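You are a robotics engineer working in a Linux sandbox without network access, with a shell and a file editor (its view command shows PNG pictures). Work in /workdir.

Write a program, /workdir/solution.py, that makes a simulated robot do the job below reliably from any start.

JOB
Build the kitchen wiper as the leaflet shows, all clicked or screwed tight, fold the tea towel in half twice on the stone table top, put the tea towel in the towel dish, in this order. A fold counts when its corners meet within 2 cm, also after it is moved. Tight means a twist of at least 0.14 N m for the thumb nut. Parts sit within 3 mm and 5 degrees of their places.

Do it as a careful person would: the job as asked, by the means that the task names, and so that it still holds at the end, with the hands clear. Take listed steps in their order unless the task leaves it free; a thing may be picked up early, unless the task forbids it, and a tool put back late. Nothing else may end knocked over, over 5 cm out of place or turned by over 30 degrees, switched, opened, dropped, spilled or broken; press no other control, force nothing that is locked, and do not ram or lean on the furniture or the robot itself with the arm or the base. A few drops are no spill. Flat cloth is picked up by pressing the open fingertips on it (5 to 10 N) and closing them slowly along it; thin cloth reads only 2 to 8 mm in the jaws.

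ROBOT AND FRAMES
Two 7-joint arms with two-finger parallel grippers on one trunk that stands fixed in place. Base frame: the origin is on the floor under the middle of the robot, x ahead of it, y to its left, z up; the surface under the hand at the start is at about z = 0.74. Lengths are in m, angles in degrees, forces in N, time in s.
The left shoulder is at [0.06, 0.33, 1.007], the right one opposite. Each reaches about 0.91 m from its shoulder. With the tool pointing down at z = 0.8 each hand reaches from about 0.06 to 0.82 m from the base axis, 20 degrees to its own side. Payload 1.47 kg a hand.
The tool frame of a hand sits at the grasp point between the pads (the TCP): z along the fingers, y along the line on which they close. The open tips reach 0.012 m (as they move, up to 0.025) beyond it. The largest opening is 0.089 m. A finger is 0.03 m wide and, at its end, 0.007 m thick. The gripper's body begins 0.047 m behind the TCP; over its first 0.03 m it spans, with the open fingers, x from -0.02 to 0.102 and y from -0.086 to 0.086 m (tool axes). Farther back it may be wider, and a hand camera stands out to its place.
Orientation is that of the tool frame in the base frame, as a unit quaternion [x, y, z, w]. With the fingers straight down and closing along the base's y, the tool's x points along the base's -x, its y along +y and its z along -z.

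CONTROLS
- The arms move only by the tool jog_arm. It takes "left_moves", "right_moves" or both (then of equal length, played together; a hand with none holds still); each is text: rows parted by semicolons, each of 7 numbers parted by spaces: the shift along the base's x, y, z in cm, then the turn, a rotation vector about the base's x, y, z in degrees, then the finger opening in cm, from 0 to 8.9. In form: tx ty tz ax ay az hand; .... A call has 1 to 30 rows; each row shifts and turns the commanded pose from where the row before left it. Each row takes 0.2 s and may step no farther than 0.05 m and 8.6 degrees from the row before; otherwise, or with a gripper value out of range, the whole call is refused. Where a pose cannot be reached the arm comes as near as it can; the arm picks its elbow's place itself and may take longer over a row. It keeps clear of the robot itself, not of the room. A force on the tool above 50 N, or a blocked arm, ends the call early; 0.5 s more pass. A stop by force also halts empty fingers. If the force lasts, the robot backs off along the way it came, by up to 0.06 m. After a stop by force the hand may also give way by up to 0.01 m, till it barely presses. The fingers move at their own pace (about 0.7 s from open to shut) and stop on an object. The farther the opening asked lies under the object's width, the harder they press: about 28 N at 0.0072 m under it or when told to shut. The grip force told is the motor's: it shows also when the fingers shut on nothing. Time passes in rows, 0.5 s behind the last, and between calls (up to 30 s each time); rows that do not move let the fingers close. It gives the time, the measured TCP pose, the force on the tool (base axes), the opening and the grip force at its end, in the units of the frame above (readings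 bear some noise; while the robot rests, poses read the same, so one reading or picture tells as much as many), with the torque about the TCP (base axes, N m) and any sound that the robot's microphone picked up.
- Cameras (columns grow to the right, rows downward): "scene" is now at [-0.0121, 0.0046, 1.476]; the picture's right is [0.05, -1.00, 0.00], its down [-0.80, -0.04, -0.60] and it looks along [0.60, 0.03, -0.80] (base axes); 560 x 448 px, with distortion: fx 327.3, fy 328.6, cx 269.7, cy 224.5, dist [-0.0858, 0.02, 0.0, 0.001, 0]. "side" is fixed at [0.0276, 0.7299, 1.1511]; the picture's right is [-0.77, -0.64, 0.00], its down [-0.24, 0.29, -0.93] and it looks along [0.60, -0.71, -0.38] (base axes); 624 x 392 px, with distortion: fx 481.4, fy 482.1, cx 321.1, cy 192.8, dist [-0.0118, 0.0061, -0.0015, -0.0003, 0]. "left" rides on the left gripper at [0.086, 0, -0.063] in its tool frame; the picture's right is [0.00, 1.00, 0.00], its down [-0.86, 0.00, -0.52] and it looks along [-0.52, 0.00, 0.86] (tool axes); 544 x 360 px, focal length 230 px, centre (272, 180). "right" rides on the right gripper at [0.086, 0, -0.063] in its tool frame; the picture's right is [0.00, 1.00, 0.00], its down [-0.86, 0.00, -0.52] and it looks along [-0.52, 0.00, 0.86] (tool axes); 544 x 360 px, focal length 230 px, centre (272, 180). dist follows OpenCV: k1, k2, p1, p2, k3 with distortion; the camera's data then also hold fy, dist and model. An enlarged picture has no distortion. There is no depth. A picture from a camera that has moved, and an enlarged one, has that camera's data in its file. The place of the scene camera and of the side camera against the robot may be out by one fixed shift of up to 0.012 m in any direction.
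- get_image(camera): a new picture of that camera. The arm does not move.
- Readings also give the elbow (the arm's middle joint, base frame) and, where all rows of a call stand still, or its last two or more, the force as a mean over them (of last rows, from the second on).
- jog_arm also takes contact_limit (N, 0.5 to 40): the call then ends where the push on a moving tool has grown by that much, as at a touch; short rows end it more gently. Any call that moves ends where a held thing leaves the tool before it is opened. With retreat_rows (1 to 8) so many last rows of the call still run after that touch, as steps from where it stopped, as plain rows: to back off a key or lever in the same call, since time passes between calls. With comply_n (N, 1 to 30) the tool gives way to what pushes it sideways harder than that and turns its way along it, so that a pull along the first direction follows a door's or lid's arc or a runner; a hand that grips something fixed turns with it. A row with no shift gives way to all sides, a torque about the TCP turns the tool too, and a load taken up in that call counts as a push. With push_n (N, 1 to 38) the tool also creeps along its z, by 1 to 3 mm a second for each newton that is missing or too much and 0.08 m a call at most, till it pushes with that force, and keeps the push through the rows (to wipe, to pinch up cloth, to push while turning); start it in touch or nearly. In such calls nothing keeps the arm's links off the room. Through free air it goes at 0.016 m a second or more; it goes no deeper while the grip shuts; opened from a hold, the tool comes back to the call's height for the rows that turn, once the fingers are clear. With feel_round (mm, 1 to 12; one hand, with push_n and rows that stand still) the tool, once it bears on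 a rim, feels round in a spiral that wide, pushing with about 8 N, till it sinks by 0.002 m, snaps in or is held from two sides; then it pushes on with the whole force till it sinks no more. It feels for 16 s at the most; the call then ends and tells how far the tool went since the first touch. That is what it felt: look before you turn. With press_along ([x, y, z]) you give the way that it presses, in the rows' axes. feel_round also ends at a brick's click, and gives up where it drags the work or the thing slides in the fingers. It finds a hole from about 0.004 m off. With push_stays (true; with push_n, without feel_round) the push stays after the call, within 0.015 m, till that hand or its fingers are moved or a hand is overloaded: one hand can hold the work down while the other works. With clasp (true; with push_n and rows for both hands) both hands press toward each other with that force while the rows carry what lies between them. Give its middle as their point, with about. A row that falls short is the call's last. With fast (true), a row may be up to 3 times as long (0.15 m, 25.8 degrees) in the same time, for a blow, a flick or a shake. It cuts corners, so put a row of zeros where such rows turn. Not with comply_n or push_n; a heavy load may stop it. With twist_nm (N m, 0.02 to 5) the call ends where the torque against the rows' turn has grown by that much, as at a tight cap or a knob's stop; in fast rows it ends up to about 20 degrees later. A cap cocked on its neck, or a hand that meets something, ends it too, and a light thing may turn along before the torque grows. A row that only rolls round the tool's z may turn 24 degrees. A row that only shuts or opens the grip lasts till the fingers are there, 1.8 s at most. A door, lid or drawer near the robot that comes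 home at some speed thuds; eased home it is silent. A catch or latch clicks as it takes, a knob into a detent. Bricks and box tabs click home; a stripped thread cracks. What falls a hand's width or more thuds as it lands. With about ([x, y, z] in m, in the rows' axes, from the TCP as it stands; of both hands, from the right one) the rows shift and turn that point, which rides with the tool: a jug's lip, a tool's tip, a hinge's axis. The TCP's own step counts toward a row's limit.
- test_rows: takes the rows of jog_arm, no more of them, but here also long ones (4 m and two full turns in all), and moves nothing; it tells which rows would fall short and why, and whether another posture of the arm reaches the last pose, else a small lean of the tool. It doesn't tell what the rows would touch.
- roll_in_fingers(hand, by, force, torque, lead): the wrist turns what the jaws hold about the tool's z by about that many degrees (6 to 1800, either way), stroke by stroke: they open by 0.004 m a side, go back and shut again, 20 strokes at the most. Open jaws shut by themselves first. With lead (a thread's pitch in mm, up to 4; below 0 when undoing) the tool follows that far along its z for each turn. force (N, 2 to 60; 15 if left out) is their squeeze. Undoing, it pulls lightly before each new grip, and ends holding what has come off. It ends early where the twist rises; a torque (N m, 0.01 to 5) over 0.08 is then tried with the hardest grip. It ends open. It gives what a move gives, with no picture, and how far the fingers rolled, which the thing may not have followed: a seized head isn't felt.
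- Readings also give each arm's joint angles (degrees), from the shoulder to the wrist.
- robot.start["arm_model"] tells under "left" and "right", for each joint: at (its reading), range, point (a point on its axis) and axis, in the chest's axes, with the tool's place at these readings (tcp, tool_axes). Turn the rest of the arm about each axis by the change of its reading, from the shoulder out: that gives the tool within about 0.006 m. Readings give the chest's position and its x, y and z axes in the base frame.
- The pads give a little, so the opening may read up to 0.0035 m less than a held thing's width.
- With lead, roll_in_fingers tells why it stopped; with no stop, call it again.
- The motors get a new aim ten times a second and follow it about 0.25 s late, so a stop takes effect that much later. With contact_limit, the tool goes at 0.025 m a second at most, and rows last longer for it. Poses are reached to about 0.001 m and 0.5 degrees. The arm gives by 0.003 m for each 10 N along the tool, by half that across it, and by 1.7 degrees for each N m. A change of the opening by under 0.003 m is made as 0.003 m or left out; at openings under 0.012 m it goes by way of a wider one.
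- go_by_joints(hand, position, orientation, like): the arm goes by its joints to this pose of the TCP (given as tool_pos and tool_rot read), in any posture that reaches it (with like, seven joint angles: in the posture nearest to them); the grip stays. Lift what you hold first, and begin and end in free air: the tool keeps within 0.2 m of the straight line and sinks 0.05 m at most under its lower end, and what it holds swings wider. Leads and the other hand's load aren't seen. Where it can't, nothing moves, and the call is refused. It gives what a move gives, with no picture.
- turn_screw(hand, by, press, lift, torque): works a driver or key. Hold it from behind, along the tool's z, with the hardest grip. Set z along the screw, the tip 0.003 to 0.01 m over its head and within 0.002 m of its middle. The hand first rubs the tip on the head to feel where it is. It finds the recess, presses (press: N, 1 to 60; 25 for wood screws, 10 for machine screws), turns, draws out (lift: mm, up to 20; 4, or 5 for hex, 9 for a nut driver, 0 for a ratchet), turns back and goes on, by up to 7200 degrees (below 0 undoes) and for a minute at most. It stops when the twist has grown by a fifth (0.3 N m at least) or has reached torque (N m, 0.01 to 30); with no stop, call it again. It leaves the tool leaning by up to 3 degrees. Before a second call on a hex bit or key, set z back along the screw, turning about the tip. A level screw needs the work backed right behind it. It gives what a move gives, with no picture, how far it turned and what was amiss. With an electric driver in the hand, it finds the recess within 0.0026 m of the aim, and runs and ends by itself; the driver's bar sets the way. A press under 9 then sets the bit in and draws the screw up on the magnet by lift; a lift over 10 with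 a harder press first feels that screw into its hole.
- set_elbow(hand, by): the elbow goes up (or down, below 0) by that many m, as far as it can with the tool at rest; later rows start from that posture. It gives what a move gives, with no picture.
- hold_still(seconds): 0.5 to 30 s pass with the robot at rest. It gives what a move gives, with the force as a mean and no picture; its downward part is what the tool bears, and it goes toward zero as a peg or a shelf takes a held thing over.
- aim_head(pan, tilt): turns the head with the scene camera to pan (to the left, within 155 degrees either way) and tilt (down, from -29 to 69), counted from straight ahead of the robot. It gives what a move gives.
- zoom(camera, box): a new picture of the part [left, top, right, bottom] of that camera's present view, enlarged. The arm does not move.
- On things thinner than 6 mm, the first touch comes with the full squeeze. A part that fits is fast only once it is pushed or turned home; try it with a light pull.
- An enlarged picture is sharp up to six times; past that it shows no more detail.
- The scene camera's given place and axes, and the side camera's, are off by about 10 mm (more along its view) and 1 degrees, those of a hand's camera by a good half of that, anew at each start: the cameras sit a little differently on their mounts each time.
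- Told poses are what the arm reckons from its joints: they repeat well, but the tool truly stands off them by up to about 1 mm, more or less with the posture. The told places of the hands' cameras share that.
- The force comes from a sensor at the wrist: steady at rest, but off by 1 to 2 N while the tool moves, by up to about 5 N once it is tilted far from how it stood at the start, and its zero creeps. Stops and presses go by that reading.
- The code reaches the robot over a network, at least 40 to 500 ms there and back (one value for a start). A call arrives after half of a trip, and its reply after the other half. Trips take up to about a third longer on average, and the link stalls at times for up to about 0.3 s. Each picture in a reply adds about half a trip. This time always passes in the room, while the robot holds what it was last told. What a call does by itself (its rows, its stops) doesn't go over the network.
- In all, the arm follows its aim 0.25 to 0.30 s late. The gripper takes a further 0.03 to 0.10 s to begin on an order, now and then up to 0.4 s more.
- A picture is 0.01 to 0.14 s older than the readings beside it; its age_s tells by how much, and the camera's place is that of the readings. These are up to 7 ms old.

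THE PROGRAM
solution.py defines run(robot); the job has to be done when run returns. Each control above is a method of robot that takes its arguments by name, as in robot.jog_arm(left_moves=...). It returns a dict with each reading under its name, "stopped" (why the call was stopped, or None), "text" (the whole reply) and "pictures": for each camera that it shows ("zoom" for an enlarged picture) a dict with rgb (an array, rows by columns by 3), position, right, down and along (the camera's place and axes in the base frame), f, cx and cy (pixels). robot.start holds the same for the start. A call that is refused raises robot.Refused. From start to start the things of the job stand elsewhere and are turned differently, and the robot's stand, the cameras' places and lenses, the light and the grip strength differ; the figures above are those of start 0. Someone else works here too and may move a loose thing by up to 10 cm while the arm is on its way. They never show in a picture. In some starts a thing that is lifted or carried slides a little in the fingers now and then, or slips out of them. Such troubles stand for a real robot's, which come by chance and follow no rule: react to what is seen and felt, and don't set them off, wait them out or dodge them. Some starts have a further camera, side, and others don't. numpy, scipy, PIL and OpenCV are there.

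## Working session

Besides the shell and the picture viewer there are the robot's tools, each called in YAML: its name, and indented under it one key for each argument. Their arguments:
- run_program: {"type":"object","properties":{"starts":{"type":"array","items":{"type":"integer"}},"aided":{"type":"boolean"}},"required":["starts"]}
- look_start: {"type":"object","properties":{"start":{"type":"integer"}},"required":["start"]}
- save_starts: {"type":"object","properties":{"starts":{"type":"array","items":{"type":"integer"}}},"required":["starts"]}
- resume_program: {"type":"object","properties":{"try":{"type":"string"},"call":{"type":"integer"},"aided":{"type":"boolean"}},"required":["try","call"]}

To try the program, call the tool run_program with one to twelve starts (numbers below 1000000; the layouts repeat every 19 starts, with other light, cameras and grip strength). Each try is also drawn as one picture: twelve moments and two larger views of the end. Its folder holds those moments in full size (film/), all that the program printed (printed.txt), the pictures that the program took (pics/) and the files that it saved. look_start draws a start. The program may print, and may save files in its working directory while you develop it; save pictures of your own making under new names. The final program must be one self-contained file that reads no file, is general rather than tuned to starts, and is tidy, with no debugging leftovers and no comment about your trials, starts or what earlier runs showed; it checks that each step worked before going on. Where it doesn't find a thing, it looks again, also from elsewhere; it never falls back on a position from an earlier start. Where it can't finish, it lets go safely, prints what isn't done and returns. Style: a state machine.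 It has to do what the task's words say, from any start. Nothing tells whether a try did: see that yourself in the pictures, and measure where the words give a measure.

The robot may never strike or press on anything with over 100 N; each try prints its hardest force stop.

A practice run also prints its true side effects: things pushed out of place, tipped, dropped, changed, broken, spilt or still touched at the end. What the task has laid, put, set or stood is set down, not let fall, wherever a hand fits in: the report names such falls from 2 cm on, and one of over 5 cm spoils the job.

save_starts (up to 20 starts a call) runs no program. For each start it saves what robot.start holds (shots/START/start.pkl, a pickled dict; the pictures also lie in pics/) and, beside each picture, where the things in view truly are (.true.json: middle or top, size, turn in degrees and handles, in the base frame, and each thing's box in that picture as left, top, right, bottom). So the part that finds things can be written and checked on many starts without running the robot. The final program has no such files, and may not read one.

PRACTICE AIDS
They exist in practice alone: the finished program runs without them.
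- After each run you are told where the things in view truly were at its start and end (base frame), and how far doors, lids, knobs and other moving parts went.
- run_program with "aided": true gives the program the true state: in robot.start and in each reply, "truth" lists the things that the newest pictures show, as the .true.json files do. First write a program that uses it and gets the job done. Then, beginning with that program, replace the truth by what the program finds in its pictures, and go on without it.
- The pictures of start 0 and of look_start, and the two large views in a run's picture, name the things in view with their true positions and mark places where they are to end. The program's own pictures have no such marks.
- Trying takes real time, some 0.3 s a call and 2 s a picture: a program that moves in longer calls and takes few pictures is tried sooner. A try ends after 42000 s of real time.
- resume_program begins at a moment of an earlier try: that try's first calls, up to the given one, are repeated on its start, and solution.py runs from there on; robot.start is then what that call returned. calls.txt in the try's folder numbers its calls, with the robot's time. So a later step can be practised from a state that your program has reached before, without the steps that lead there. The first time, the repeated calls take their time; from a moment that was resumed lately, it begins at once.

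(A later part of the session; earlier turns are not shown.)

```bash
cd /workdir/dev; cat p4_bench.py p5_hands.py; cat sub.py
```

```text
# ---------------------------------------------------------------- the table and its other things

TABLE_LOW, TABLE_HIGH = np.array([0.18, -0.80]), np.array([1.0, 0.72])
PARTS_LOW = np.array([0.18, -0.42])
LEAFLET_WIDTH, LEAFLET_HEIGHT = 0.42, 0.30


class Eye:
    """A hand camera, with what is known of its mount and of its colours."""

    def __init__(self, arm):
        self.arm, self.error, self.white = arm, NO_ERROR, None
        picture = arm.body.robot.start["pictures"][arm.side]
        self.size = np.array(np.shape(picture["rgb"])[1::-1], float)
        self.focal = float(picture["f"])

    def take(self, box):
        reply = self.arm.body.call("zoom", camera=self.arm.side, box=[round(side) for side in box])
        return View(reply["pictures"]["zoom"], self.error, self.arm.width, self.white)

    def look(self, points, margin=0.01):
        """An enlarged picture of the points and of a margin round them."""
        camera = self.arm.pose @ NOMINAL_MOUNT @ self.error
        offsets = block((-1, 1), (-1, 1), (0,)) / MM * margin
        local = camera.local((np.asarray(points)[:, None] + offsets).reshape(-1, 3))
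        pixels = np.clip(self.size / 2 + self.focal * local[:, :2] / np.maximum(local[:, 2:], 0.01), 0, self.size)
        half = self.size / 2 * max(0.17, *np.ptp(pixels, axis=0) / self.size)
        middle = np.clip((pixels.min(axis=0) + pixels.max(axis=0)) / 2, half, self.size - half)
        return self.take([*(middle - half), *(middle + half)])

    def look_round(self):
        """Three enlarged pictures that cover what the open fingers leave free."""
        boxes = ((0, 0, 0.55, 0.7), (0.45, 0, 1, 0.7), (0.22, 0.33, 0.78, 1))
        return [self.take(np.tile(self.size, 2) * box) for box in boxes]

    def corrected(self, views):
        return [View(view.picture, self.error, view.opening, self.white) for view in views]


def raised_points(views):
    """Points in space, from the features that two views from different places share."""
    sift, points = cv2.SIFT_create(contrastThreshold=0.02), []
    features = [sift.detectAndCompute(np.clip(view.colour[..., 1] * 140, 0, 255).astype(np.uint8), None)
                for view in views]
    for (a, (keys_a, codes_a)), (b, (keys_b, codes_b)) in itertools.combinations(zip(views, features), 2):
        base = b.camera.pos - a.camera.pos
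        if np.linalg.norm(base) < 0.05 or min(len(keys_a), len(keys_b)) < 2:
            continue
        for best, second in cv2.BFMatcher().knnMatch(codes_a, codes_b, 2):
            if best.distance < 0.8 * second.distance:
                ray_a, ray_b = a.rays(keys_a[best.queryIdx].pt), b.rays(keys_b[best.trainIdx].pt)
                depths = np.linalg.lstsq(np.c_[ray_a, -ray_b], base, rcond=None)[0]
                if depths.min() > 0.1 and np.linalg.norm(depths[0] * ray_a - depths[1] * ray_b - base) < 3 * MM:
                    points.append(a.camera.pos + depths[0] * ray_a)
    return np.reshape(points, (-1, 3))


@dataclass
class Leaflet:
    """The leaning sheet. Its frame lies on its lower edge, with x pointing away from the robot."""

    foot: Frame
    slope: float

    @classmethod
    def find(cls, views):
        points = raised_points(views) - TABLE_Z * UP
        points = points[(points[:, 2] > 0.03) & (points[:, 2] < 0.4) & (abs(points[:, 0] - 0.8) < 0.4)]
        if len(points) < 30:
            raise Setback("the leaflet was not found")
        terms = np.c_[np.ones(len(points)), points[:, 1:]]
        plane = [np.median(points[:, 0]), 0, 0]
        for scale in (0.02, 0.004):
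            plane = optimize.least_squares(lambda plane: terms @ plane - points[:, 0], plane,
                                           loss="cauchy", f_scale=scale).x
        y = np.median(points[abs(terms @ plane - points[:, 0]) < 4 * MM, 1])
        foot = Frame.level([plane[0] + plane[1] * y, y, TABLE_Z], -math.degrees(math.atan(plane[1])))
        return cls(foot, plane[2]).centred(views)

    def centred(self, views):
        """The same plane, with its middle between the edges where the sheet is brighter than the table."""
        step = 2 * MM
        across, up = np.meshgrid(np.arange(-0.36, 0.36, step), np.arange(0.006, 0.07, step))
        points = self.foot.world(np.stack([self.slope * up, across, up], axis=-1))
        rises = 0.0
        for view in views:
            pixels = view.project(points).astype(np.float32)
            light = cv2.remap(view.colour.min(axis=2), pixels[..., 0], pixels[..., 1], cv2.INTER_LINEAR)
            light[~view.shows(pixels.reshape(-1, 2)).reshape(up.shape)] = np.nan
            light = np.clip(light, 0.9, 1.3)
            rises = rises + np.nansum(light[:, 4:] - light[:, :-4], axis=0)
        width = round(LEAFLET_WIDTH / step)
        middle = across[0, 2 + np.argmax(rises[:-width] - rises[width:])] + LEAFLET_WIDTH / 2
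        return Leaflet(Frame(self.foot.world([0, middle, 0]), self.foot.axes), self.slope)

    def sheet(self, columns=2, rows=2):
        across, up = np.meshgrid(np.linspace(-0.52, 0.52, columns) * LEAFLET_WIDTH, np.linspace(0, LEAFLET_HEIGHT, rows))
        return self.foot.world(np.c_[self.slope * up.ravel(), across.ravel(), up.ravel()])

    def kept_away(self, pose, gap=0.16):
        """The pose, drawn back so far that the hand and its load can turn freely."""
        ahead, across, _ = self.foot.local(pose.pos)
        if abs(across) > LEAFLET_WIDTH / 2 + gap or ahead < -gap:
            return pose
        return pose.shifted(-(ahead + gap) * self.foot.axes[:, 0])


def table_edge(views, low, high, axis, inwards):
    """Where between two corners all views show the floor giving way to the top, going along an axis."""
    step, rises, counts = 2 * MM, 0.0, 0.0
    for view in views:
        plan = Plan(view, low, high, TABLE_Z, step)
        light, seen = (np.moveaxis(layer, axis, 0) for layer in (plan.raw.sum(axis=2), plan.seen.astype(np.uint8)))
        light = np.log(ndimage.uniform_filter1d(light, 25, axis=1) + 0.3)
        seen = ndimage.minimum_filter(seen, (7, 25))[2:-2]
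        rises = rises + (np.clip(inwards * (light[4:] - light[:-4]), -0.12, 0.12) * seen).sum(axis=1)
        counts = counts + seen.sum(axis=1)
    return low[axis] + step * (2 + int(np.argmax(rises / (counts + 200))))


def towel_mask(plan, dark_ground=np.False_):
    """The green of the towel, together with the pale stripes and the shadows in it."""
    green = cv2.medianBlur(plan.mask("green").astype(np.uint8), int(5 * MM / plan.step) | 1)
    green = np.any([np.zeros_like(green), *blobs(green, 0.00012 / plan.step ** 2)], axis=0)
    dull = plan.mask("dull") & ~dark_ground & (ndimage.distance_transform_edt(~green) < 0.025 / plan.step)
    cloth = cv2.morphologyEx((dull | green).astype(np.uint8), cv2.MORPH_CLOSE, disc(0.009 / plan.step))
    return np.any([np.zeros_like(dull), *blobs(ndimage.binary_fill_holes(cloth), 0.001 / plan.step ** 2)], axis=0)


def carved(views, mask_of, levels, bench, step=4 * MM):
    """The points at these heights that lie within a thing's outline in nearly all views."""
    points = []
    for level in levels:
        plans = [Plan(view, (bench.front - 0.01, TABLE_LOW[1]), TABLE_HIGH, TABLE_Z + level, step, bench.blinds) for view in views]
        inside = np.sum([mask_of(plan) & plan.seen for plan in plans], axis=0)
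        seen = np.sum([plan.seen for plan in plans], axis=0)
        solid = cv2.morphologyEx(((inside >= 2) & (inside >= 0.8 * seen)).astype(np.uint8), cv2.MORPH_OPEN, disc(1))
        patches = blobs(solid, 0.001 / step ** 2)
        if patches:
            points.append(plans[0].points(max(patches, key=np.sum)))
    return np.vstack([np.zeros((0, 3)), *points])


def dish_mask(plan):
    dark = cv2.morphologyEx((plan.mask("black") & ~towel_mask(plan, np.True_)).astype(np.uint8), cv2.MORPH_OPEN, disc(2))
    return ndimage.binary_fill_holes(cv2.morphologyEx(dark, cv2.MORPH_CLOSE, disc(0.02 / plan.step)))


def find_dish(views, bench):
    """The dish, where it stood before or else where the largest dark patch lies."""
    guesses = [bench.dish.frame] if bench.dish else []
    points = carved(views, dish_mask, (0.02,), bench)[:, :2]
    if len(points) > 300:
        middle, sides, angle = cv2.minAreaRect((points / MM).astype(np.float32))
        guesses.append(Frame.level(at_height(np.array(middle) * MM, TABLE_Z), angle + 90 * (sides[0] < sides[1])))
    fits = [fit_shape(DISH.shape, guess, views, reach=0.02, blinds=bench.blinds) for guess in guesses]
    frame, merit = max(fits, key=lambda fit: fit[1], default=(None, 0.0))
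    log("dish", [(f.pos, round(f.yaw), round(m, 2)) for f, m in fits])
    if merit < 0.45:
        raise Lost("the towel dish was not found")
    return Part(DISH, frame)


def merged(sightings, least_merit=0.8):
    """The parts that several views agree on, each where its closest views put it."""
    groups = []
    for part, pixel in sorted(sightings, key=lambda sighting: sighting[1] / sighting[0].merit ** 4):
        for group in groups:
            if group[0].kind is part.kind and distance(group[0].middle, part.middle) < 0.012:
                group.append(part)
                break
        else:
            groups.append([part])
    groups.sort(key=lambda group: (group[0].kind.is_round, -sum(part.merit - least_merit + 0.15 for part in group)))
    parts = []
    for group in groups:
        part = group[0]
        wanted = sum(other.kind is part.kind for other in parts) < part.kind.count
        if wanted and max(other.merit for other in group) > least_merit and not any(other.covers(part.middle) for other in parts):
            parts.append(part)
    return parts


def gaps_to_boxes(points, boxes):
    """How far each point is from the nearest of the boxes, which are given by their corners."""
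    return np.min([np.linalg.norm(np.maximum(np.maximum(box.min(axis=0) - points, points - box.max(axis=0)), 0), axis=1)
                   for box in boxes], axis=0)


class Bench:
    """What is known of the things on the table."""

    def __init__(self):
        self.parts = []
        self.work = None
        self.leaflet = self.dish = None
        self.front = self.left_end = None
        self.towel = np.zeros((0, 3))

    @property
    def things(self):
        return self.parts + ([self.work] if self.work else [])

    @property
    def blinds(self):
        return [self.leaflet.sheet()]

    def obstacles(self, *ignored, sheet=True, towel=True):
        """Points on the tops of everything that stands on the table."""
        return np.vstack([self.towel] * towel + [self.leaflet.sheet(60, 45)] * sheet
                         + [part.tops for part in [*self.things, self.dish] if part and part not in ignored])


# ---------------------------------------------------------------- picking up and putting down

TRAVEL_Z = 0.83
HOVER = 0.045
SQUEEZE, JAW_PLAY = 0.008, 0.013
PARKING = {"left": tool_frame([0.36, 0.42, 1.05], 100), "right": tool_frame([0.36, -0.45, 1.05], 100)}
NEAREST, SPARE_REACH = 0.21, 0.008


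def hand_blocks(opening):
    """Boxes that hold the whole hand with its camera, in the tool frame."""
    half, tip = opening / 2 / MM, tip_length(opening) / MM
    blocks = [block((-20, 102), (-45, 45), (-77, -47)), block((-42, 110), (-55, 55), (-250, -77))]
    for side, (thickness, top, bottom) in itertools.product(
            (-1, 1), ((7.5, tip - 22, tip), (15, tip - 45, tip - 22), (32, -77, tip - 45))):
        blocks.append(block((-15, 15), (side * half, side * (half + thickness)), (top, bottom)))
    return blocks


def hand_gaps(tool, opening, points):
    """How far the points that are near the hand lie from it."""
    near = points[np.hypot(*(points - tool.pos)[:, :2].T) < 0.25]
    return np.append(gaps_to_boxes(tool.local(near), hand_blocks(opening)), 0.1)


def can_take(arm, tool, spare=SPARE_REACH):
    return (arm.spare_reach(tool) > spare and distance(tool.world([0, 0, -HAND]), arm.shoulder) > NEAREST
            and distance(tool.pos, arm.shoulder) > 0.75 * NEAREST)


def grips(arm, kind):
    return -min(4, kind.grip_width / 2) < arm.width / MM - kind.grip_width < 2


@dataclass
class Grasp:
    """A way to grip a part: the hand, its pose, and the part's frame as seen from the tool."""

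    part: Part
    arm: Arm
    tool: Frame
    held: Frame
    opening: float
    cost: float
    fits: bool = False

    def tool_for(self, frame):
        return frame @ self.held.inverse()

    @property
    def frame(self):
        """Where the held part is now."""
        return self.arm.pose @ self.held


def grasp_pose(part, yaw, lean, along):
    """The tool's pose with its lowest edge just over the table and the part between the pads."""
    kind = part.kind
    point = part.middle + along * MM * heading(yaw)
    tool = tool_frame(np.zeros(3), yaw, lean_towards(yaw + 180, lean))
    corner = tool.world([-0.015, 0, tip_length(kind.grip_width * MM)])
    place = at_height(point, part.frame.pos[2] + kind.grip_floor * MM) + 0.015 * (1 - lean / 45) * heading(yaw)
    return tool.shifted(place - corner)


class Hands:
    """Moves the hands over the table, and parts with them."""

    def __init__(self, body, bench):
        self.body, self.bench = body, bench
        self.eyes = {arm: Eye(arm) for arm in body.arms}
        self.load = None

    def waypoints(self, arm, goal, height):
        start, end = (arm.within_reach(pose.raised(max(0.0, height - pose.pos[2]))) for pose in (arm.aim, goal))
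        leaflet = self.bench.leaflet
        poses = [arm.aim, start, *(map(leaflet.kept_away, (start, end)) if leaflet else ()), end, goal]
        return [pose for before, pose in zip(poses, poses[1:-1])
                if np.linalg.norm(pose.pos - before.pos) > 2 * MM] + [goal]

    def park(self, arm):
        parking = PARKING[arm.side]
        if np.linalg.norm(arm.aim.pos - parking.pos) > 0.02:
            arm.move(*self.waypoints(arm, parking, 0.9))
        arrived = arm.has_arrived() and np.linalg.norm(arm.aim.pos - parking.pos) <= 0.02
        if arm.pose.pos[2] < TRAVEL_Z + 0.005:
            raise Setback(f"the {arm.side} hand did not get away from the table")
        if arm.is_contorted or not arrived:
            arm.take_posture(parking)

    def tour(self, arm, lookouts):
        """Pictures of the table from each of these poses."""
        if arm.is_contorted:
            self.park(self.body.other(arm))
            self.park(arm)
        views = []
        for lookout in lookouts:
            self.go(arm, lookout, WIDE_OPEN)
            views += self.eyes[arm].look_round()
        return views

    def go(self, arm, goal, opening=None, alone=True):
        """Travel with an empty hand, above everything on the table."""
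        if alone:
            self.park(self.body.other(arm))
        first, *others = self.waypoints(arm, goal, TRAVEL_Z)
        if others and arm.aim.pos[2] < TRAVEL_Z - 0.025:
            arm.reach(first)
            arm.reach(*others, opening=opening)
        else:
            arm.reach(first, *others, opening=opening)

    def grasps(self, part, arm, awkward=False):
        """The grasps that the arm can reach without touching anything else, best first.

        An awkward grasp may lean, take the part off its middle or brush the towel.
        """
        kind, obstacles, found = part.kind, self.bench.obstacles(part, towel=not awkward), []
        obstacles = obstacles[np.hypot(*(obstacles - part.middle)[:, :2].T) < (0.25 if awkward else 0.15)]
        yaws = range(0, 360, 10) if kind.is_round else [part.frame.yaw + kind.grip_yaw + turn for turn in (0, 180)]
        ways = [(lean, along) for lean in range(0, 61, 5) for along in kind.grip_offsets
                if lean == 0 or along == 0 or kind.grip_offsets is ALONG_BAR] if awkward else [(0, 0)]
        for yaw, (lean, along) in itertools.product(yaws, ways):
            tool = grasp_pose(part, yaw, lean, along)
            if not (can_take(arm, tool) and can_take(arm, tool.raised(HOVER), 0.0)):
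                continue
            for play in (JAW_PLAY, JAW_PLAY / 2):
                opening = kind.grip_width * MM + play
                gap = hand_gaps(tool, opening, obstacles).min()
                if gap > 2 * MM:
                    frame = Frame.level(part.frame.pos, yaw) if kind.is_round else part.frame
                    brushed = np.sum(hand_gaps(tool, opening, self.bench.towel) < 2 * MM)
                    cost = (max(0, 8 - gap / MM) + (JAW_PLAY - play) / MM + lean / 3 + abs(along) / 10
                            + brushed / 3 + abs(arm.roll(tool) - 180) / 90)
                    found.append(Grasp(part, arm, tool, tool.inverse() @ frame, opening, cost))
        return sorted(found, key=lambda grasp: grasp.cost)

    def look_at(self, arm, part, shape, blinds=()):
        """Measure a part anew from where the hand is, searching round it if it has been moved."""
        blinds = [*blinds, *self.bench.blinds]
        for _ in range(2):
            view = self.eyes[arm].look(part.frame.world(shape.points), 0.012)
            frame = follow_shape(shape, part.frame, view, ON_TABLE, blinds)
            part.frame = frame or self.search(arm, part, blinds)
            if frame:
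                break

    def search(self, arm, part, blinds):
        """The frame of the part of that kind nearest to where it was, other than those known elsewhere."""
        span = 0.14 if part.kind.is_round else 0.3
        found = [new for view in self.eyes[arm].look_round()
                 for new in find_parts(view, [part.kind], part.middle - span, part.middle + span, blinds)
                 if new.merit > (0.6 if part is self.bench.work else 0.8)
                 and not any(other.covers(new.middle) for other in self.bench.things if other is not part)]
        if not found:
            raise Lost(f"the {part.kind.name} is no longer where it was")
        new = min(found, key=lambda new: distance(new.middle, part.middle))
        if part.kind.reversible and abs(wrap(new.frame.yaw - part.frame.yaw)) > 90:
            return new.frame @ Frame.level([0, 0, 0], 180)
        return new.frame

    def pick(self, part, choose):
        """Look at the part from just above, grip it and check the grip; `choose` gives the grasp."""
        grasp = choose(part)
        for _ in range(4):
            self.go(grasp.arm, grasp.tool.raised(HOVER), grasp.opening)
            self.look_at(grasp.arm, part, part.kind.shape)
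            before, grasp = grasp, choose(part)
            if grasp.arm is before.arm and np.linalg.norm(grasp.tool.pos - before.tool.pos) < 0.008 \
                    and np.linalg.norm(rotation_vector(grasp.tool.axes @ before.tool.axes.T)) < 25:
                break
        else:
            raise Lost(f"the {part.kind.name} does not stay where it is")
        arm = grasp.arm
        arm.reach(grasp.tool.raised(HOVER - 0.008), opening=grasp.opening)
        if arm.lower(grasp.tool, 5) > 2 * MM:
            raise Lost(f"the fingers met something on their way to the {part.kind.name}")
        arm.stay(opening=max(0.0, part.kind.grip_width * MM - SQUEEZE))
        if not grips(arm, part.kind):
            raise Lost(f"the fingers missed the {part.kind.name}")
        part.frame = grasp.tool @ grasp.held
        x, _, z = arm.pose.local(part.frame.pos)
        grasp.held = Frame(np.array([x, grasp.held.pos[1], z]), grasp.held.axes)
        self.load = grasp
        self.move_load(arm.poses_between(arm.aim, arm.aim.raised(0.008), 0.005))
        if not part.kind.is_round:
            self.measure_hold()

    def move_load(self, poses):
        grasp = self.load
        stopped = self.body.play({grasp.arm: poses})["stopped"]
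        if not grips(grasp.arm, grasp.part.kind):
            grasp.part.frame = Frame.level(at_height(grasp.frame.pos, TABLE_Z), grasp.frame.yaw)
            raise Lost(f"the {grasp.part.kind.name} slipped out of the fingers")
        if stopped or not grasp.arm.has_arrived():
            raise Setback(f"the {grasp.part.kind.name} did not get where it was carried")

    def measure_hold(self):
        """Measure how the held part sits between the fingers; it may have slid.

        A round part looks the same whether it has slid down or sideways, so it is gripped anew then.
        """
        grasp = self.load
        kind = grasp.part.kind
        view = self.eyes[grasp.arm].look(grasp.frame.world(kind.close_shape.points), 0.008)
        freedom = (2, 2, 0, 0, 0, 0) if kind.is_round else (2, 2, 0.7, 1, 1, 1)
        frame = follow_shape(kind.close_shape, grasp.frame, view, freedom, least_merit=0.45)
        if frame is None or (kind.is_round and distance(frame.pos, grasp.frame.pos) > 2 * MM):
            raise Setback(f"the {kind.name} does not sit well in the fingers")
        grasp.held = grasp.arm.pose.inverse() @ frame

    def carry(self, frame):
        """Carry the held part to this frame, only just above whatever lies under its way."""
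        grasp = self.load
        arm, kind, goal = grasp.arm, grasp.part.kind, grasp.tool_for(frame)
        obstacles = self.bench.obstacles(grasp.part, sheet=False)
        tree = spatial.cKDTree(obstacles[:, :2])
        fingertips = block((-15, 15), (-kind.grip_width / 2 - 8, kind.grip_width / 2 + 8), (24,))
        load = np.vstack([grasp.held.world(kind.tops[::7]), fingertips])
        floor = arm.aim.pos[2] - ((arm.aim @ grasp.held).pos[2] - TABLE_Z)
        poses = [arm.aim] + arm.path(self.waypoints(arm, goal, 0.0), 0.02)
        tops = [obstacles[list(set().union(*tree.query_ball_point(pose.world(load)[:, :2], 0.014))), 2]
                .max(initial=TABLE_Z) for pose in poses]
        heights = np.array(tops) + floor - TABLE_Z + 0.008
        heights[0] = max(heights[0], arm.aim.pos[2])
        heights = ndimage.maximum_filter1d(heights, 3)
        poses = [Frame(at_height(pose.pos, z), pose.axes) for pose, z in zip(poses, heights)]
        poses = [arm.aim, poses[0], *poses, poses[-1], goal]
        self.move_load([row for a, b in zip(poses, poses[1:]) for row in arm.poses_between(a, b, 0.03)])

    def let_go(self):
        grasp, self.load = self.load, None
        grasp.arm.stay(opening=max(grasp.part.kind.grip_width * MM + JAW_PLAY / 2, 0.013))

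    def put_down(self, frame):
        """Set the held part down on the table."""
        grasp = self.load
        self.carry(frame.raised(0.01))
        grasp.arm.lower(grasp.tool_for(frame).raised(-0.5 * MM), 4)
        grasp.part.frame = frame
        self.let_go()
        grasp.arm.reach(grasp.arm.aim.raised(HOVER))

    def get_clear(self, arm):
        """Set down whatever is caught in the fingers, and rise from the table."""
        if arm.holds_something:
            arm.lower(Frame(at_height(arm.aim.pos, TABLE_Z + tip_length(arm.width)), arm.aim.axes), 4)
            arm.stay(opening=max(arm.width + JAW_PLAY / 2, 0.013))
        if arm.pose.pos[2] < TRAVEL_Z:
            arm.back_off(TRAVEL_Z - arm.pose.pos[2])
def sub(f,*pairs):
    s=open(f).read()
    if isinstance(pairs[0],str): pairs=[pairs]
    for a,b in pairs:
        assert a in s,(f,a)
        s=s.replace(a,b)
    open(f,'w').write(s)
def between(f,a,b,new):
    s=open(f).read(); i=s.index(a); j=s.index(b,i) if b else len(s)
    open(f,'w').write(s[:i]+new+s[j:])
```

```bash
cd /workdir/dev; cat p6_wiper.py p8_survey.py; cat sumry.sh res.sh
```

```text
# ---------------------------------------------------------------- building the wiper

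HEAD_ROOMS = [block((-127, 127), (-34, 26), (0,)), block((-22, 22), (-34, 36), (0,))]
WIPER_ROOMS = HEAD_ROOMS + [block((-36, 36), (0, 210), (0,))]
WORK_POINTS = np.array([(-108, 0, 0), (108, 0, 0), (0, EYE, 0)]) * MM
SNAP_KINDS, PRESSES = (BUTTON, PAD, EYELET), (14, 22, 30, 38)
ASIDE = 0.36
SNUG, TIGHT = 0.08, 0.19
STROKE_END, NUT_OPENING = ROLL_MARGIN + 10, 0.030


def intrudes(points, places, yaw, rooms):
    """For each place, whether one of the points lies in the rooms of a thing put there."""
    axes = turn_z(yaw)[:2, :2]
    local = (points[:, :2] @ axes)[None] - (places[:, :2] @ axes)[:, None]
    return np.any([np.all((local > room[0, :2]) & (local < room[-1, :2]), axis=2).any(axis=1) for room in rooms], axis=0)


def room_round(kind, margin):
    low, high = kind.tops.min(axis=0) - margin, kind.tops.max(axis=0) + margin
    return block((low[0], high[0]), (low[1], high[1]), (0,)) / MM


def thinned(points, step=0.008):
    return points[np.unique((points[:, :2] / step).round(), axis=0, return_index=True)[1]]


class Builder:
    """Knows how each step of the leaflet is done. The left hand builds; the right one may fetch."""

    def __init__(self, hands):
        self.hands, self.bench = hands, hands.bench
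        self.arm = hands.body.left
        self.step = 0
        self.site = None

    @property
    def seat(self):
        return SEATS[self.step]

    @property
    def snapped(self):
        return any("snap" in sound or "click" in sound for sound in self.hands.body.sounds)

    def places(self):
        grid = np.meshgrid(np.arange(self.bench.front, 0.76, 0.015), np.arange(-0.2, self.bench.left_end, 0.015), TABLE_Z)
        return np.stack(grid, axis=-1).reshape(-1, 3)

    def has_room(self, places, yaw, rooms, obstacles):
        """For each place, whether the rooms lie on the table, short of the leaflet and of the obstacles."""
        corners = places[:, None] + np.vstack(rooms) @ turn_z(yaw).T
        fits = ((corners[..., 0] > self.bench.front + 0.005) & (corners[..., 1] < self.bench.left_end)
                & (self.bench.leaflet.foot.local(corners)[..., 0] < -0.04)).all(axis=1)
        fits[fits] = ~intrudes(thinned(obstacles), places[fits], yaw, rooms)
        return fits

    def reach_cost(self, points):
        reach = np.hypot(*np.moveaxis(points - self.arm.shoulder, -1, 0)[:2])
        return (np.maximum(reach - 0.58, 0) / 0.1) ** 2 + (np.maximum(0.33 - reach, 0) / 0.07) ** 2 \
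            + 100 * ((reach > 0.69) | (reach < 0.25))

    def site_cost(self, places, yaw, whole, ignored):
        """How much trouble it is to build at each place, up to the buttons or the whole wiper."""
        rooms = [room + 0.003 * np.sign(room) for room in (WIPER_ROOMS if whole else HEAD_ROOMS)]
        cost = 100.0 * ~self.has_room(places, yaw, rooms, np.vstack([self.bench.towel, self.bench.dish.tops]))
        cost += self.reach_cost(places[:, None] + WORK_POINTS[:2 + whole] @ turn_z(yaw).T).max(axis=1)
        for part in self.bench.parts:
            if part.kind is not ignored:
                own = rooms if part.kind in (NUT, PAD, EYELET) else rooms[:len(HEAD_ROOMS)]
                cost += (1 if part.kind.is_round else 8) * intrudes(thinned(part.tops, 0.004), places, yaw, own)
        azimuths = np.degrees(np.arctan2(*(places - self.arm.shoulder)[:, 1::-1].T))
        return cost + whole * np.maximum(abs(wrap(yaw + 90 - azimuths)) - 130, 0) / 20

    def choose_site(self):
        """The place for the coming steps that is easy to reach and needs the fewest things moved."""
        here, options = self.bench.work.frame, []
        choices = [(here.pos[None], here.yaw + turn, True) for turn in ((0, 180) if self.step == 0 else (0,))]
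        near = self.places()[self.reach_cost(self.places()) < 1]
        for places, yaw, stays in choices + [(near, yaw, False) for yaw in range(0, 360, 15)]:
            ignored = self.seat.kind if stays else None
            cost = self.site_cost(places, yaw, True, ignored)
            if self.step < HANDLE_STEP:
                cost = np.minimum(cost, self.site_cost(places, yaw, False, ignored) + 1.2)
            if not stays:
                cost += 1 + np.hypot(*(places - here.pos)[:, :2].T) + abs(wrap(yaw - here.yaw, 360 if self.step else 180)) / 360
            options.append((cost.min(), Frame.level(places[np.argmin(cost)], yaw)))
        cost, self.site = min(options, key=lambda option: option[0])
        log("site", round(cost, 2), self.site.pos, round(self.site.yaw), "from", here.pos, round(here.yaw))
        if cost > 50:
            raise Setback("there is no room to build the wiper")

    @property
    def rooms(self):
        return HEAD_ROOMS if self.step < HANDLE_STEP else WIPER_ROOMS

    def fetching_grasp(self, part):
        """The best grasp by either hand; a leaning hand reaches farther."""
        for awkward in (False, True):
            grasps = [grasp for arm in self.hands.body.arms for grasp in self.hands.grasps(part, arm, awkward)]
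            if grasps:
                return min(grasps, key=lambda grasp: grasp.cost + 5 * (grasp.arm is not self.arm))
        raise Setback(f"no hand can get at the {part.kind.name}")

    def free_spot(self, grasp):
        """A place near the held part, off the building site, where the left hand can grip it well."""
        part = grasp.part
        rooms = [room_round(part.kind, 0.028 if part.kind.is_round else 0.012)]
        site = self.site.world([point for room in (WIPER_ROOMS if part.kind in (NUT, PAD, EYELET) else HEAD_ROOMS) for point in
                                itertools.product(*(np.arange(low, high + 1e-6, 0.012) for low, high in zip(room[0], room[-1])))])
        obstacles, options = np.vstack([self.bench.obstacles(part, sheet=False), site]), []
        start = grasp.frame.yaw
        for turn in range(-180, 180, 15):
            places = self.places()
            places = places[self.has_room(places, start + turn, rooms, obstacles)]
            for place in places[np.argsort(np.hypot(*(places - part.frame.pos)[:, :2].T))][::3]:
                spot = Part(part.kind, Frame.level(place, start + turn))
                radial = not part.kind.is_round and abs(wrap(
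                    spot.frame.yaw + part.kind.grip_yaw - self.arm.azimuth(spot.middle), 180)) < 40
                cost = distance(spot.middle, part.middle) / 0.1 + abs(turn) / 90 + self.reach_cost(spot.middle)
                if cost < 50 and not radial and can_take(grasp.arm, grasp.tool_for(spot.frame)):
                    options.append((cost, spot.frame))
        for _, frame in sorted(options, key=lambda option: option[0]):
            if hand_gaps(grasp.tool_for(frame), grasp.opening, self.bench.obstacles(part)).min() > 4 * MM:
                return frame
        raise Setback(f"there is no free spot for the {part.kind.name}")

    def in_the_way(self, frame):
        return [part for part in self.bench.parts if intrudes(part.tops, frame.pos[None], frame.yaw, self.rooms)[0]]

    def site_frames(self):
        """The frames that the work may have on its site; the bare head is the same either way round."""
        return [self.site @ Frame.level([0, 0, 0], turn) for turn in ((0, 180) if self.step == 0 else (0,))]

    def move_work(self):
        """Put the work on its site, or halfway where the wrist cannot turn it that far."""
        self.hands.pick(self.bench.work, self.fetching_grasp)
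        grasp = self.hands.load
        goals = [frame for frame in self.site_frames() if can_take(grasp.arm, grasp.tool_for(frame))]
        goal = min(goals, key=lambda frame: abs(grasp.arm.roll(grasp.tool_for(frame)) - grasp.arm.roll(grasp.tool)), default=None)
        self.hands.put_down(goal or self.free_spot(grasp))

    def set_aside(self):
        """Put the finished wiper where it leaves the most room for the towel."""
        self.hands.pick(self.bench.work, self.fetching_grasp)
        grasp, options = self.hands.load, []
        obstacles = self.bench.obstacles(grasp.part, sheet=False)
        for yaw in range(0, 360, 15):
            places = self.places()
            for place in places[self.has_room(places, yaw, WIPER_ROOMS, obstacles)]:
                frame = Frame.level(place, yaw)
                tool = grasp.tool_for(frame)
                if can_take(grasp.arm, tool, 0.03) and self.reach_cost(tool.pos) < 1:
                    turn = abs(grasp.arm.roll(tool) - grasp.arm.roll(grasp.tool))
                    options.append((min(frame.world(np.vstack(WIPER_ROOMS))[:, 1].min(), ASIDE) - turn / 4000, frame))
        self.hands.put_down(max(options, key=lambda option: option[0], default=(0, grasp.part.frame))[1])

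    def work_is_on_site(self):
        work = self.bench.work
        for frame in self.site_frames():
            if distance(work.frame.pos, frame.pos) < 0.006 and abs(wrap(work.frame.yaw - frame.yaw)) < 3:
                work.frame = Frame.level(work.frame.pos, work.frame.yaw + self.site.yaw - frame.yaw)
                return True
        return False

    def seat_frames(self, grasp, margin=8.0):
        """The frames that the part may have on its seat and that the hand can give it, best first."""
        obstacles = self.bench.leaflet.sheet(60, 45)
        frames = [frame for frame in self.seat.frames(self.bench.work.frame)
                  if can_take(self.arm, grasp.tool_for(frame))
                  and abs(self.arm.roll(grasp.tool_for(frame)) - 180) < 180 - ROLL_MARGIN - margin
                  and hand_gaps(grasp.tool_for(frame), grasp.opening, obstacles).min() > 0.008]
        return sorted(frames, key=lambda frame: abs(self.arm.roll(grasp.tool_for(frame)) - 180))

    def fitting_grasps(self, part):
        """The grasps with which the left hand can put the part on its seat, best first."""
        grasps = [replace(grasp, fits=True) for grasp in self.hands.grasps(part, self.arm) if self.seat_frames(grasp)]
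        return sorted(grasps, key=lambda grasp: grasp.cost + abs(
            self.arm.roll(grasp.tool_for(self.seat_frames(grasp)[0])) - self.arm.roll(grasp.tool)) / 60)

    def best_grasp(self, part):
        return (self.fitting_grasps(part) or [self.fetching_grasp(part)])[0]

    def next_part(self):
        parts = [part for part in self.bench.parts if part.kind is self.seat.kind]
        if not parts:
            raise Lost(f"a {self.seat.kind.name} is missing")
        return min(parts, key=lambda part: distance(part.middle, self.bench.work.middle) + (not self.fitting_grasps(part)))

    def bring(self):
        """Measure the work from beside the held part; returns the part's frame on its seat."""
        hands, work, grasp = self.hands, self.bench.work, self.hands.load
        above = (self.seat.entry + 12) * MM
        for _ in range(3):
            before = work.frame
            hands.carry(self.seat_frame(grasp).raised(above).shifted(before.axes @ self.seat.aside * MM))
            hands.look_at(self.arm, work, bearer_shape(self.step), Part(grasp.part.kind, grasp.frame).solids)
            if distance(before.pos, work.frame.pos) < 0.008:
                break
        if any(self.seat.aside):
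            hands.carry(self.seat_frame(grasp).raised(above))
        hands.measure_hold()
        return self.seat_frame(grasp)

    def seat_frame(self, grasp):
        frames = self.seat_frames(grasp, 0.0)
        if not frames:
            raise Setback(f"the hand cannot bring the {grasp.part.kind.name} to its place")
        return frames[0]

    def insert(self, frame):
        """Lower the held part onto its pegs; returns whether it went on."""
        arm, seat = self.arm, self.seat
        seated = self.hands.load.tool_for(frame)
        self.hands.move_load(arm.path([seated.raised((seat.entry + 10) * MM)]))
        self.hands.body.sounds.clear()
        arm.come_down_to(seated.raised((seat.entry + 3) * MM))
        log("  off", (arm.pose.pos - seated.pos) * 1000, rotation_vector(arm.pose.axes @ seated.axes.T))
        bottom = Frame(at_height(arm.aim.pos, seated.pos[2] - MM), arm.aim.axes)
        for _ in range(3):
            touch = arm.lower(bottom, 5, 0.002) - MM
            log("  left", (arm.pose.pos - seated.pos) * 1000)
            if seat.kind in SNAP_KINDS or touch > seat.rest * MM:
                arm.push(10)
                log("  pushed", (arm.pose.pos - seated.pos) * 1000)
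            left = arm.pose.pos[2] - seated.pos[2]
            if left < seat.rest * MM or touch - left < 4 * MM:
                break
        if not grips(arm, seat.kind):
            raise Lost(f"the {seat.kind.name} slipped out of the fingers")
        return left < seat.rest * MM

    def over_top(self, height):
        """The pose with shut fingertips this high over the top of the seated part."""
        top = self.bench.work.frame.world((np.add(self.seat.place, self.seat.press_at) + self.seat.kind.height * UP) * MM)
        return tool_frame(top + (tip_length(0.0) + height) * UP, yaw_and_lean(self.arm.aim)[0])

    def feel_top(self):
        """Touch the part's top with shut fingers; returns how much too high it stands."""
        arm = self.arm
        arm.reach(self.over_top(0.014))
        arm.stay(opening=0.0)
        excess = arm.lower(self.over_top(-0.003), 4, 0.003) - 0.003
        log("  top", excess * 1000)
        return excess

    def press_home(self):
        """Press on the part's top, harder and harder, until it snaps in; returns whether it is home."""
        arm = self.arm
        self.feel_top()
        for before, force in zip((0, *PRESSES), PRESSES):
            arm.push(force, before)
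            if self.snapped:
                break
        excess = arm.pose.pos[2] - self.over_top(0).pos[2]
        log("  pressed", force, self.snapped, excess * 1000)
        arm.back_off(0.03)
        return self.snapped or abs(excess + 0.8 * MM) < 0.6 * MM

    def stroke(self, angle, rate, push, twist):
        """Turn the nut, pressing so that the work cannot turn along; returns whether it got stuck."""
        arm = self.arm
        arm.stay(opening=0.0)
        if not grips(arm, NUT):
            raise Lost("the thumb nut is not between the fingers")
        unloaded = arm.aim.pos
        arm.move(arm.aim.shifted(arm.drawn_in(push) - GIVE * push * UP))
        stopped = arm.spin(min(angle, arm.roll(arm.aim) - STROKE_END), rate, twist_nm=twist)["stopped"]
        plate = self.seat.frames(self.bench.work.frame)[0].pos[2]
        scraping = arm.pose.pos[2] - tip_length(arm.width) < plate + 0.7 * MM
        arm.move(Frame(unloaded, arm.aim.axes))
        arm.stay(opening=NUT_OPENING)
        return "torque" in (stopped or "") and not scraping

    def screw_down(self):
        """Run the nut down its stud in long strokes, then tighten it slowly."""
        arm, place = self.arm, self.seat.frames(self.bench.work.frame)[0].pos
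        grip = place + (tip_length(NUT.grip_width * MM) + 0.0065) * UP
        if self.hands.load:
            self.hands.load = None
            self.stroke(360, 23, 11, SNUG)
        else:
            arm.reach(tool_frame(grip + 0.025 * UP, yaw_and_lean(arm.aim)[0]), opening=NUT_OPENING)
            if arm.lower(tool_frame(grip, yaw_and_lean(arm.aim)[0]), 4) > 2 * MM:
                raise Lost("the fingers met something on their way to the thumb nut")
        snug, slow_strokes = False, 0
        for _ in range(18):
            arm.move(tool_frame(grip, yaw_and_lean(arm.aim)[0]))
            arm.spin(min(0.0, arm.roll(arm.aim) - (STROKE_END + 45 if snug else 360 - STROKE_END)))
            if not snug:
                snug = self.stroke(360, 23, 11, SNUG)
            elif self.stroke(40, 2.5, 16, TIGHT):
                return
            else:
                slow_strokes += 1
                snug = slow_strokes % 2 == 1
        raise Setback("the thumb nut does not get tight")

    def go_to_seat(self):
        """Bring the empty hand over the place of this step."""
        seat = self.seat
        for frame in seat.frames(self.bench.work.frame):
            point = frame.world(np.array([*seat.kind.grip_point, 0]) * MM)
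            tool = tool_frame(at_height(point, TRAVEL_Z), frame.yaw + seat.kind.grip_yaw)
            for pose in (tool, tool @ Frame.level([0, 0, 0], 180)):
                if can_take(self.arm, pose) and hand_gaps(pose, WIDE_OPEN, self.bench.obstacles()).min() > 0.005:
                    return self.hands.go(self.arm, pose, 0.04)
        raise Setback("the hand cannot get over the work")

    def height_on_seat(self):
        """How far over its place the part of this step is seen on the work; None if it is not there."""
        work, kind = self.bench.work, self.seat.kind
        seen = Part(work.kind if kind.is_round else WORK_KINDS[self.step + 1], work.frame)
        self.hands.look_at(self.arm, seen, bearer_shape(self.step) if kind.is_round else seen.kind.shape)
        work.frame = seen.frame
        if not kind.is_round:
            return 0.0
        place = self.seat.frames(work.frame)[0]
        view = self.hands.eyes[self.arm].look(place.world(kind.close_shape.points), 0.012)
        frame = follow_shape(kind.close_shape, place, view, (0.3, 0.3, 3, 0, 0, 0))
        if frame is not None and distance(frame.pos, place.pos) < 3 * MM:
            return frame.pos[2] - place.pos[2]
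        return None

    def part_is_unaccounted_for(self):
        """Whether the table holds one part fewer of this step's kind than the steps left need."""
        kind, place = self.seat.kind, self.seat.frames(self.bench.work.frame)[0]
        self.bench.parts = [part for part in self.bench.parts
                            if part.kind is not kind or distance(part.frame.pos, place.pos) > 0.006]
        return sum(part.kind is kind for part in self.bench.parts) < sum(seat.kind is kind for seat in SEATS[self.step:])


# ---------------------------------------------------------------- looking over the table

FORWARD = lean_towards(0, 20)
LEFT_LOOKOUTS = [tool_frame([0.36, 0.08, 1.08], 0), tool_frame([0.60, 0.10, 1.08], 130, FORWARD),
                 tool_frame([0.64, 0.33, 1.08], 215, FORWARD), tool_frame([0.36, 0.42, 1.08], -20)]
RIGHT_LOOKOUTS = [tool_frame([0.38, -0.42, 1.08], 20), tool_frame([0.62, -0.25, 1.08], 180, FORWARD / 2),
                  tool_frame([0.52, -0.06, 1.0], 110)]


class Surveyor:
    """Finds out where everything lies, and how the hand cameras sit."""

    def __init__(self, hands):
        self.hands, self.bench = hands, hands.bench
        self.left, self.right = hands.body.arms

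    def sightings(self, views, kinds, blinds, freedom=ON_TABLE):
        low = (self.bench.front or PARTS_LOW[0], PARTS_LOW[1])
        return [(part, view.pixel_size(part.middle)) for view in views
                for part in find_parts(view, kinds, low, TABLE_HIGH, blinds, freedom)]

    def first_look(self):
        """Work out the left camera's mount, the leaflet's place and the table's edge."""
        bench, eye = self.bench, self.hands.eyes[self.left]
        self.right.take_posture(PARKING["right"])
        self.left.take_posture(LEFT_LOOKOUTS[0])
        views = self.hands.tour(self.left, LEFT_LOOKOUTS)
        rough = merged(self.sightings(views, (HANDLE, BAR, HEAD), (), (30, 30, 15, 0, 0, 20)))
        rough = [Part(part.kind, Frame.level(at_height(part.frame.pos, TABLE_Z), part.frame.yaw)) for part in rough]
        eye.error = mount_error(rough, views)
        views = eye.corrected(views)
        bench.leaflet = Leaflet.find(views)
        bench.front = table_edge(views, (TABLE_LOW[0], -0.6), (0.56, 0.5), 0, 1) + 0.01
        self.find_parts(views, 0)
        used = bench.obstacles()[:, 1].max()
        bench.left_end = max(used, table_edge(views, (bench.front, used + 0.01), (bench.front + 0.32, 0.9), 1, -1) - 0.05)
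        log("survey", eye.error.pos * 1000, rotation_vector(eye.error.axes))
        long_parts = [part for part in bench.things if not part.kind.is_round]
        near = min((part for part in long_parts if part.kind is not STRIP), key=lambda part: abs(distance(part.middle, self.left.shoulder) - 0.45))
        close = []
        for roll in (300, 220, 140, 60):
            pose = tool_frame(at_height(near.middle, 0.85), self.left.azimuth(near.middle) + roll)
            self.hands.go(self.left, bench.leaflet.kept_away(pose))
            close.append(eye.look(near.frame.world(near.kind.shape.points), 0.01))
        eye.error = mount_error(long_parts, views + close * 2)
        log("close", eye.error.pos * 1000, rotation_vector(eye.error.axes))
        views = eye.corrected(views)
        for part in long_parts:
            part.frame = fit_shape(part.kind.shape, part.frame, views, blinds=bench.blinds)[0]
        eye = self.hands.eyes[self.right]
        right_views = self.hands.tour(self.right, RIGHT_LOOKOUTS)
        eye.error = mount_error(long_parts, right_views, measured=True)
        log("right", eye.error.pos * 1000, rotation_vector(eye.error.axes))
        right_views = eye.corrected(right_views)
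        bench.towel = carved(right_views, towel_mask, (0.005, 0.02, 0.035, 0.05), bench)
        bench.dish = find_dish(right_views, bench)

    def look_again(self, step):
        """Find the work and the parts that are left anew; the right hand looks too if one is missing."""
        views = self.hands.tour(self.left, LEFT_LOOKOUTS)
        self.find_parts(views, step)
        if len(self.bench.parts) < len(SEATS) - step:
            self.find_parts(views + self.hands.tour(self.right, RIGHT_LOOKOUTS), step)

    def find_parts(self, views, step):
        bench = self.bench
        for kind in WORK_KINDS[step:step + 2]:
            works = merged(self.sightings(views, [kind], bench.blinds), 0.8 if kind is HEAD else 0.6)
            if works:
                break
        else:
            raise Lost(f"the {WORK_KINDS[step].name} was not found")
        bench.work = Part(WORK_KINDS[step], works[0].frame)
        needed = [seat.kind for seat in SEATS[step:]]
        parts = merged(self.sightings(views, set(needed), bench.blinds + works[0].solids * (kind is not HEAD)))
        bench.parts = [part for kind in KINDS
                       for part in [part for part in parts if part.kind is kind][:needed.count(kind)]]
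#!/bin/bash
# sumry.sh run : one block per start
for d in $(ls -d /workdir/runs/$1_start* | sort -t t -k3 -n); do echo "== $(basename $d): $(grep -o ' t[0-9.]*' $d/log.txt | tail -1) $(tail -1 $d/printed.txt | cut -c1-${2:-90})"
awk '/^STATE/{s=$2;n=$3; if(s~/spread|smooth|fold|even|stow/)printf "%s ",substr(s,1,6)} /^SETBACK/{printf "\n   !%s(%s) %s\n",s,n,substr($0,9,70)} /^LAY landed/{printf "[%s] ",$4} /^RESULT seen/{match($0,/open [0-9.]*/);printf "%s ",substr($0,RSTART+6,3)} END{print ""}' $d/log.txt | grep -v '^$'; done
#!/bin/bash
# res.sh run : short log + montage
cd /workdir/runs/$1; awk '/STATE (find_dish|look_at_towel)/{f=1} f' log.txt | grep -v -e '^[0-9]* zoom' -e get_image -e CHECKPOINT | grep -e '^[A-Z ]' -e '^dish' -e reach -e "left the" -e short | cut -c1-${2:-200}; grep CHECKPOINT log.txt | awk '/towel|dish/{printf "%s ",$2}'; echo; tail -3 printed.txt | cut -c1-200; cd /workdir/dev; python3 mont.py ${3:-4} ${4:-0.9} ../runs/$1/s[0-9]*.png
```

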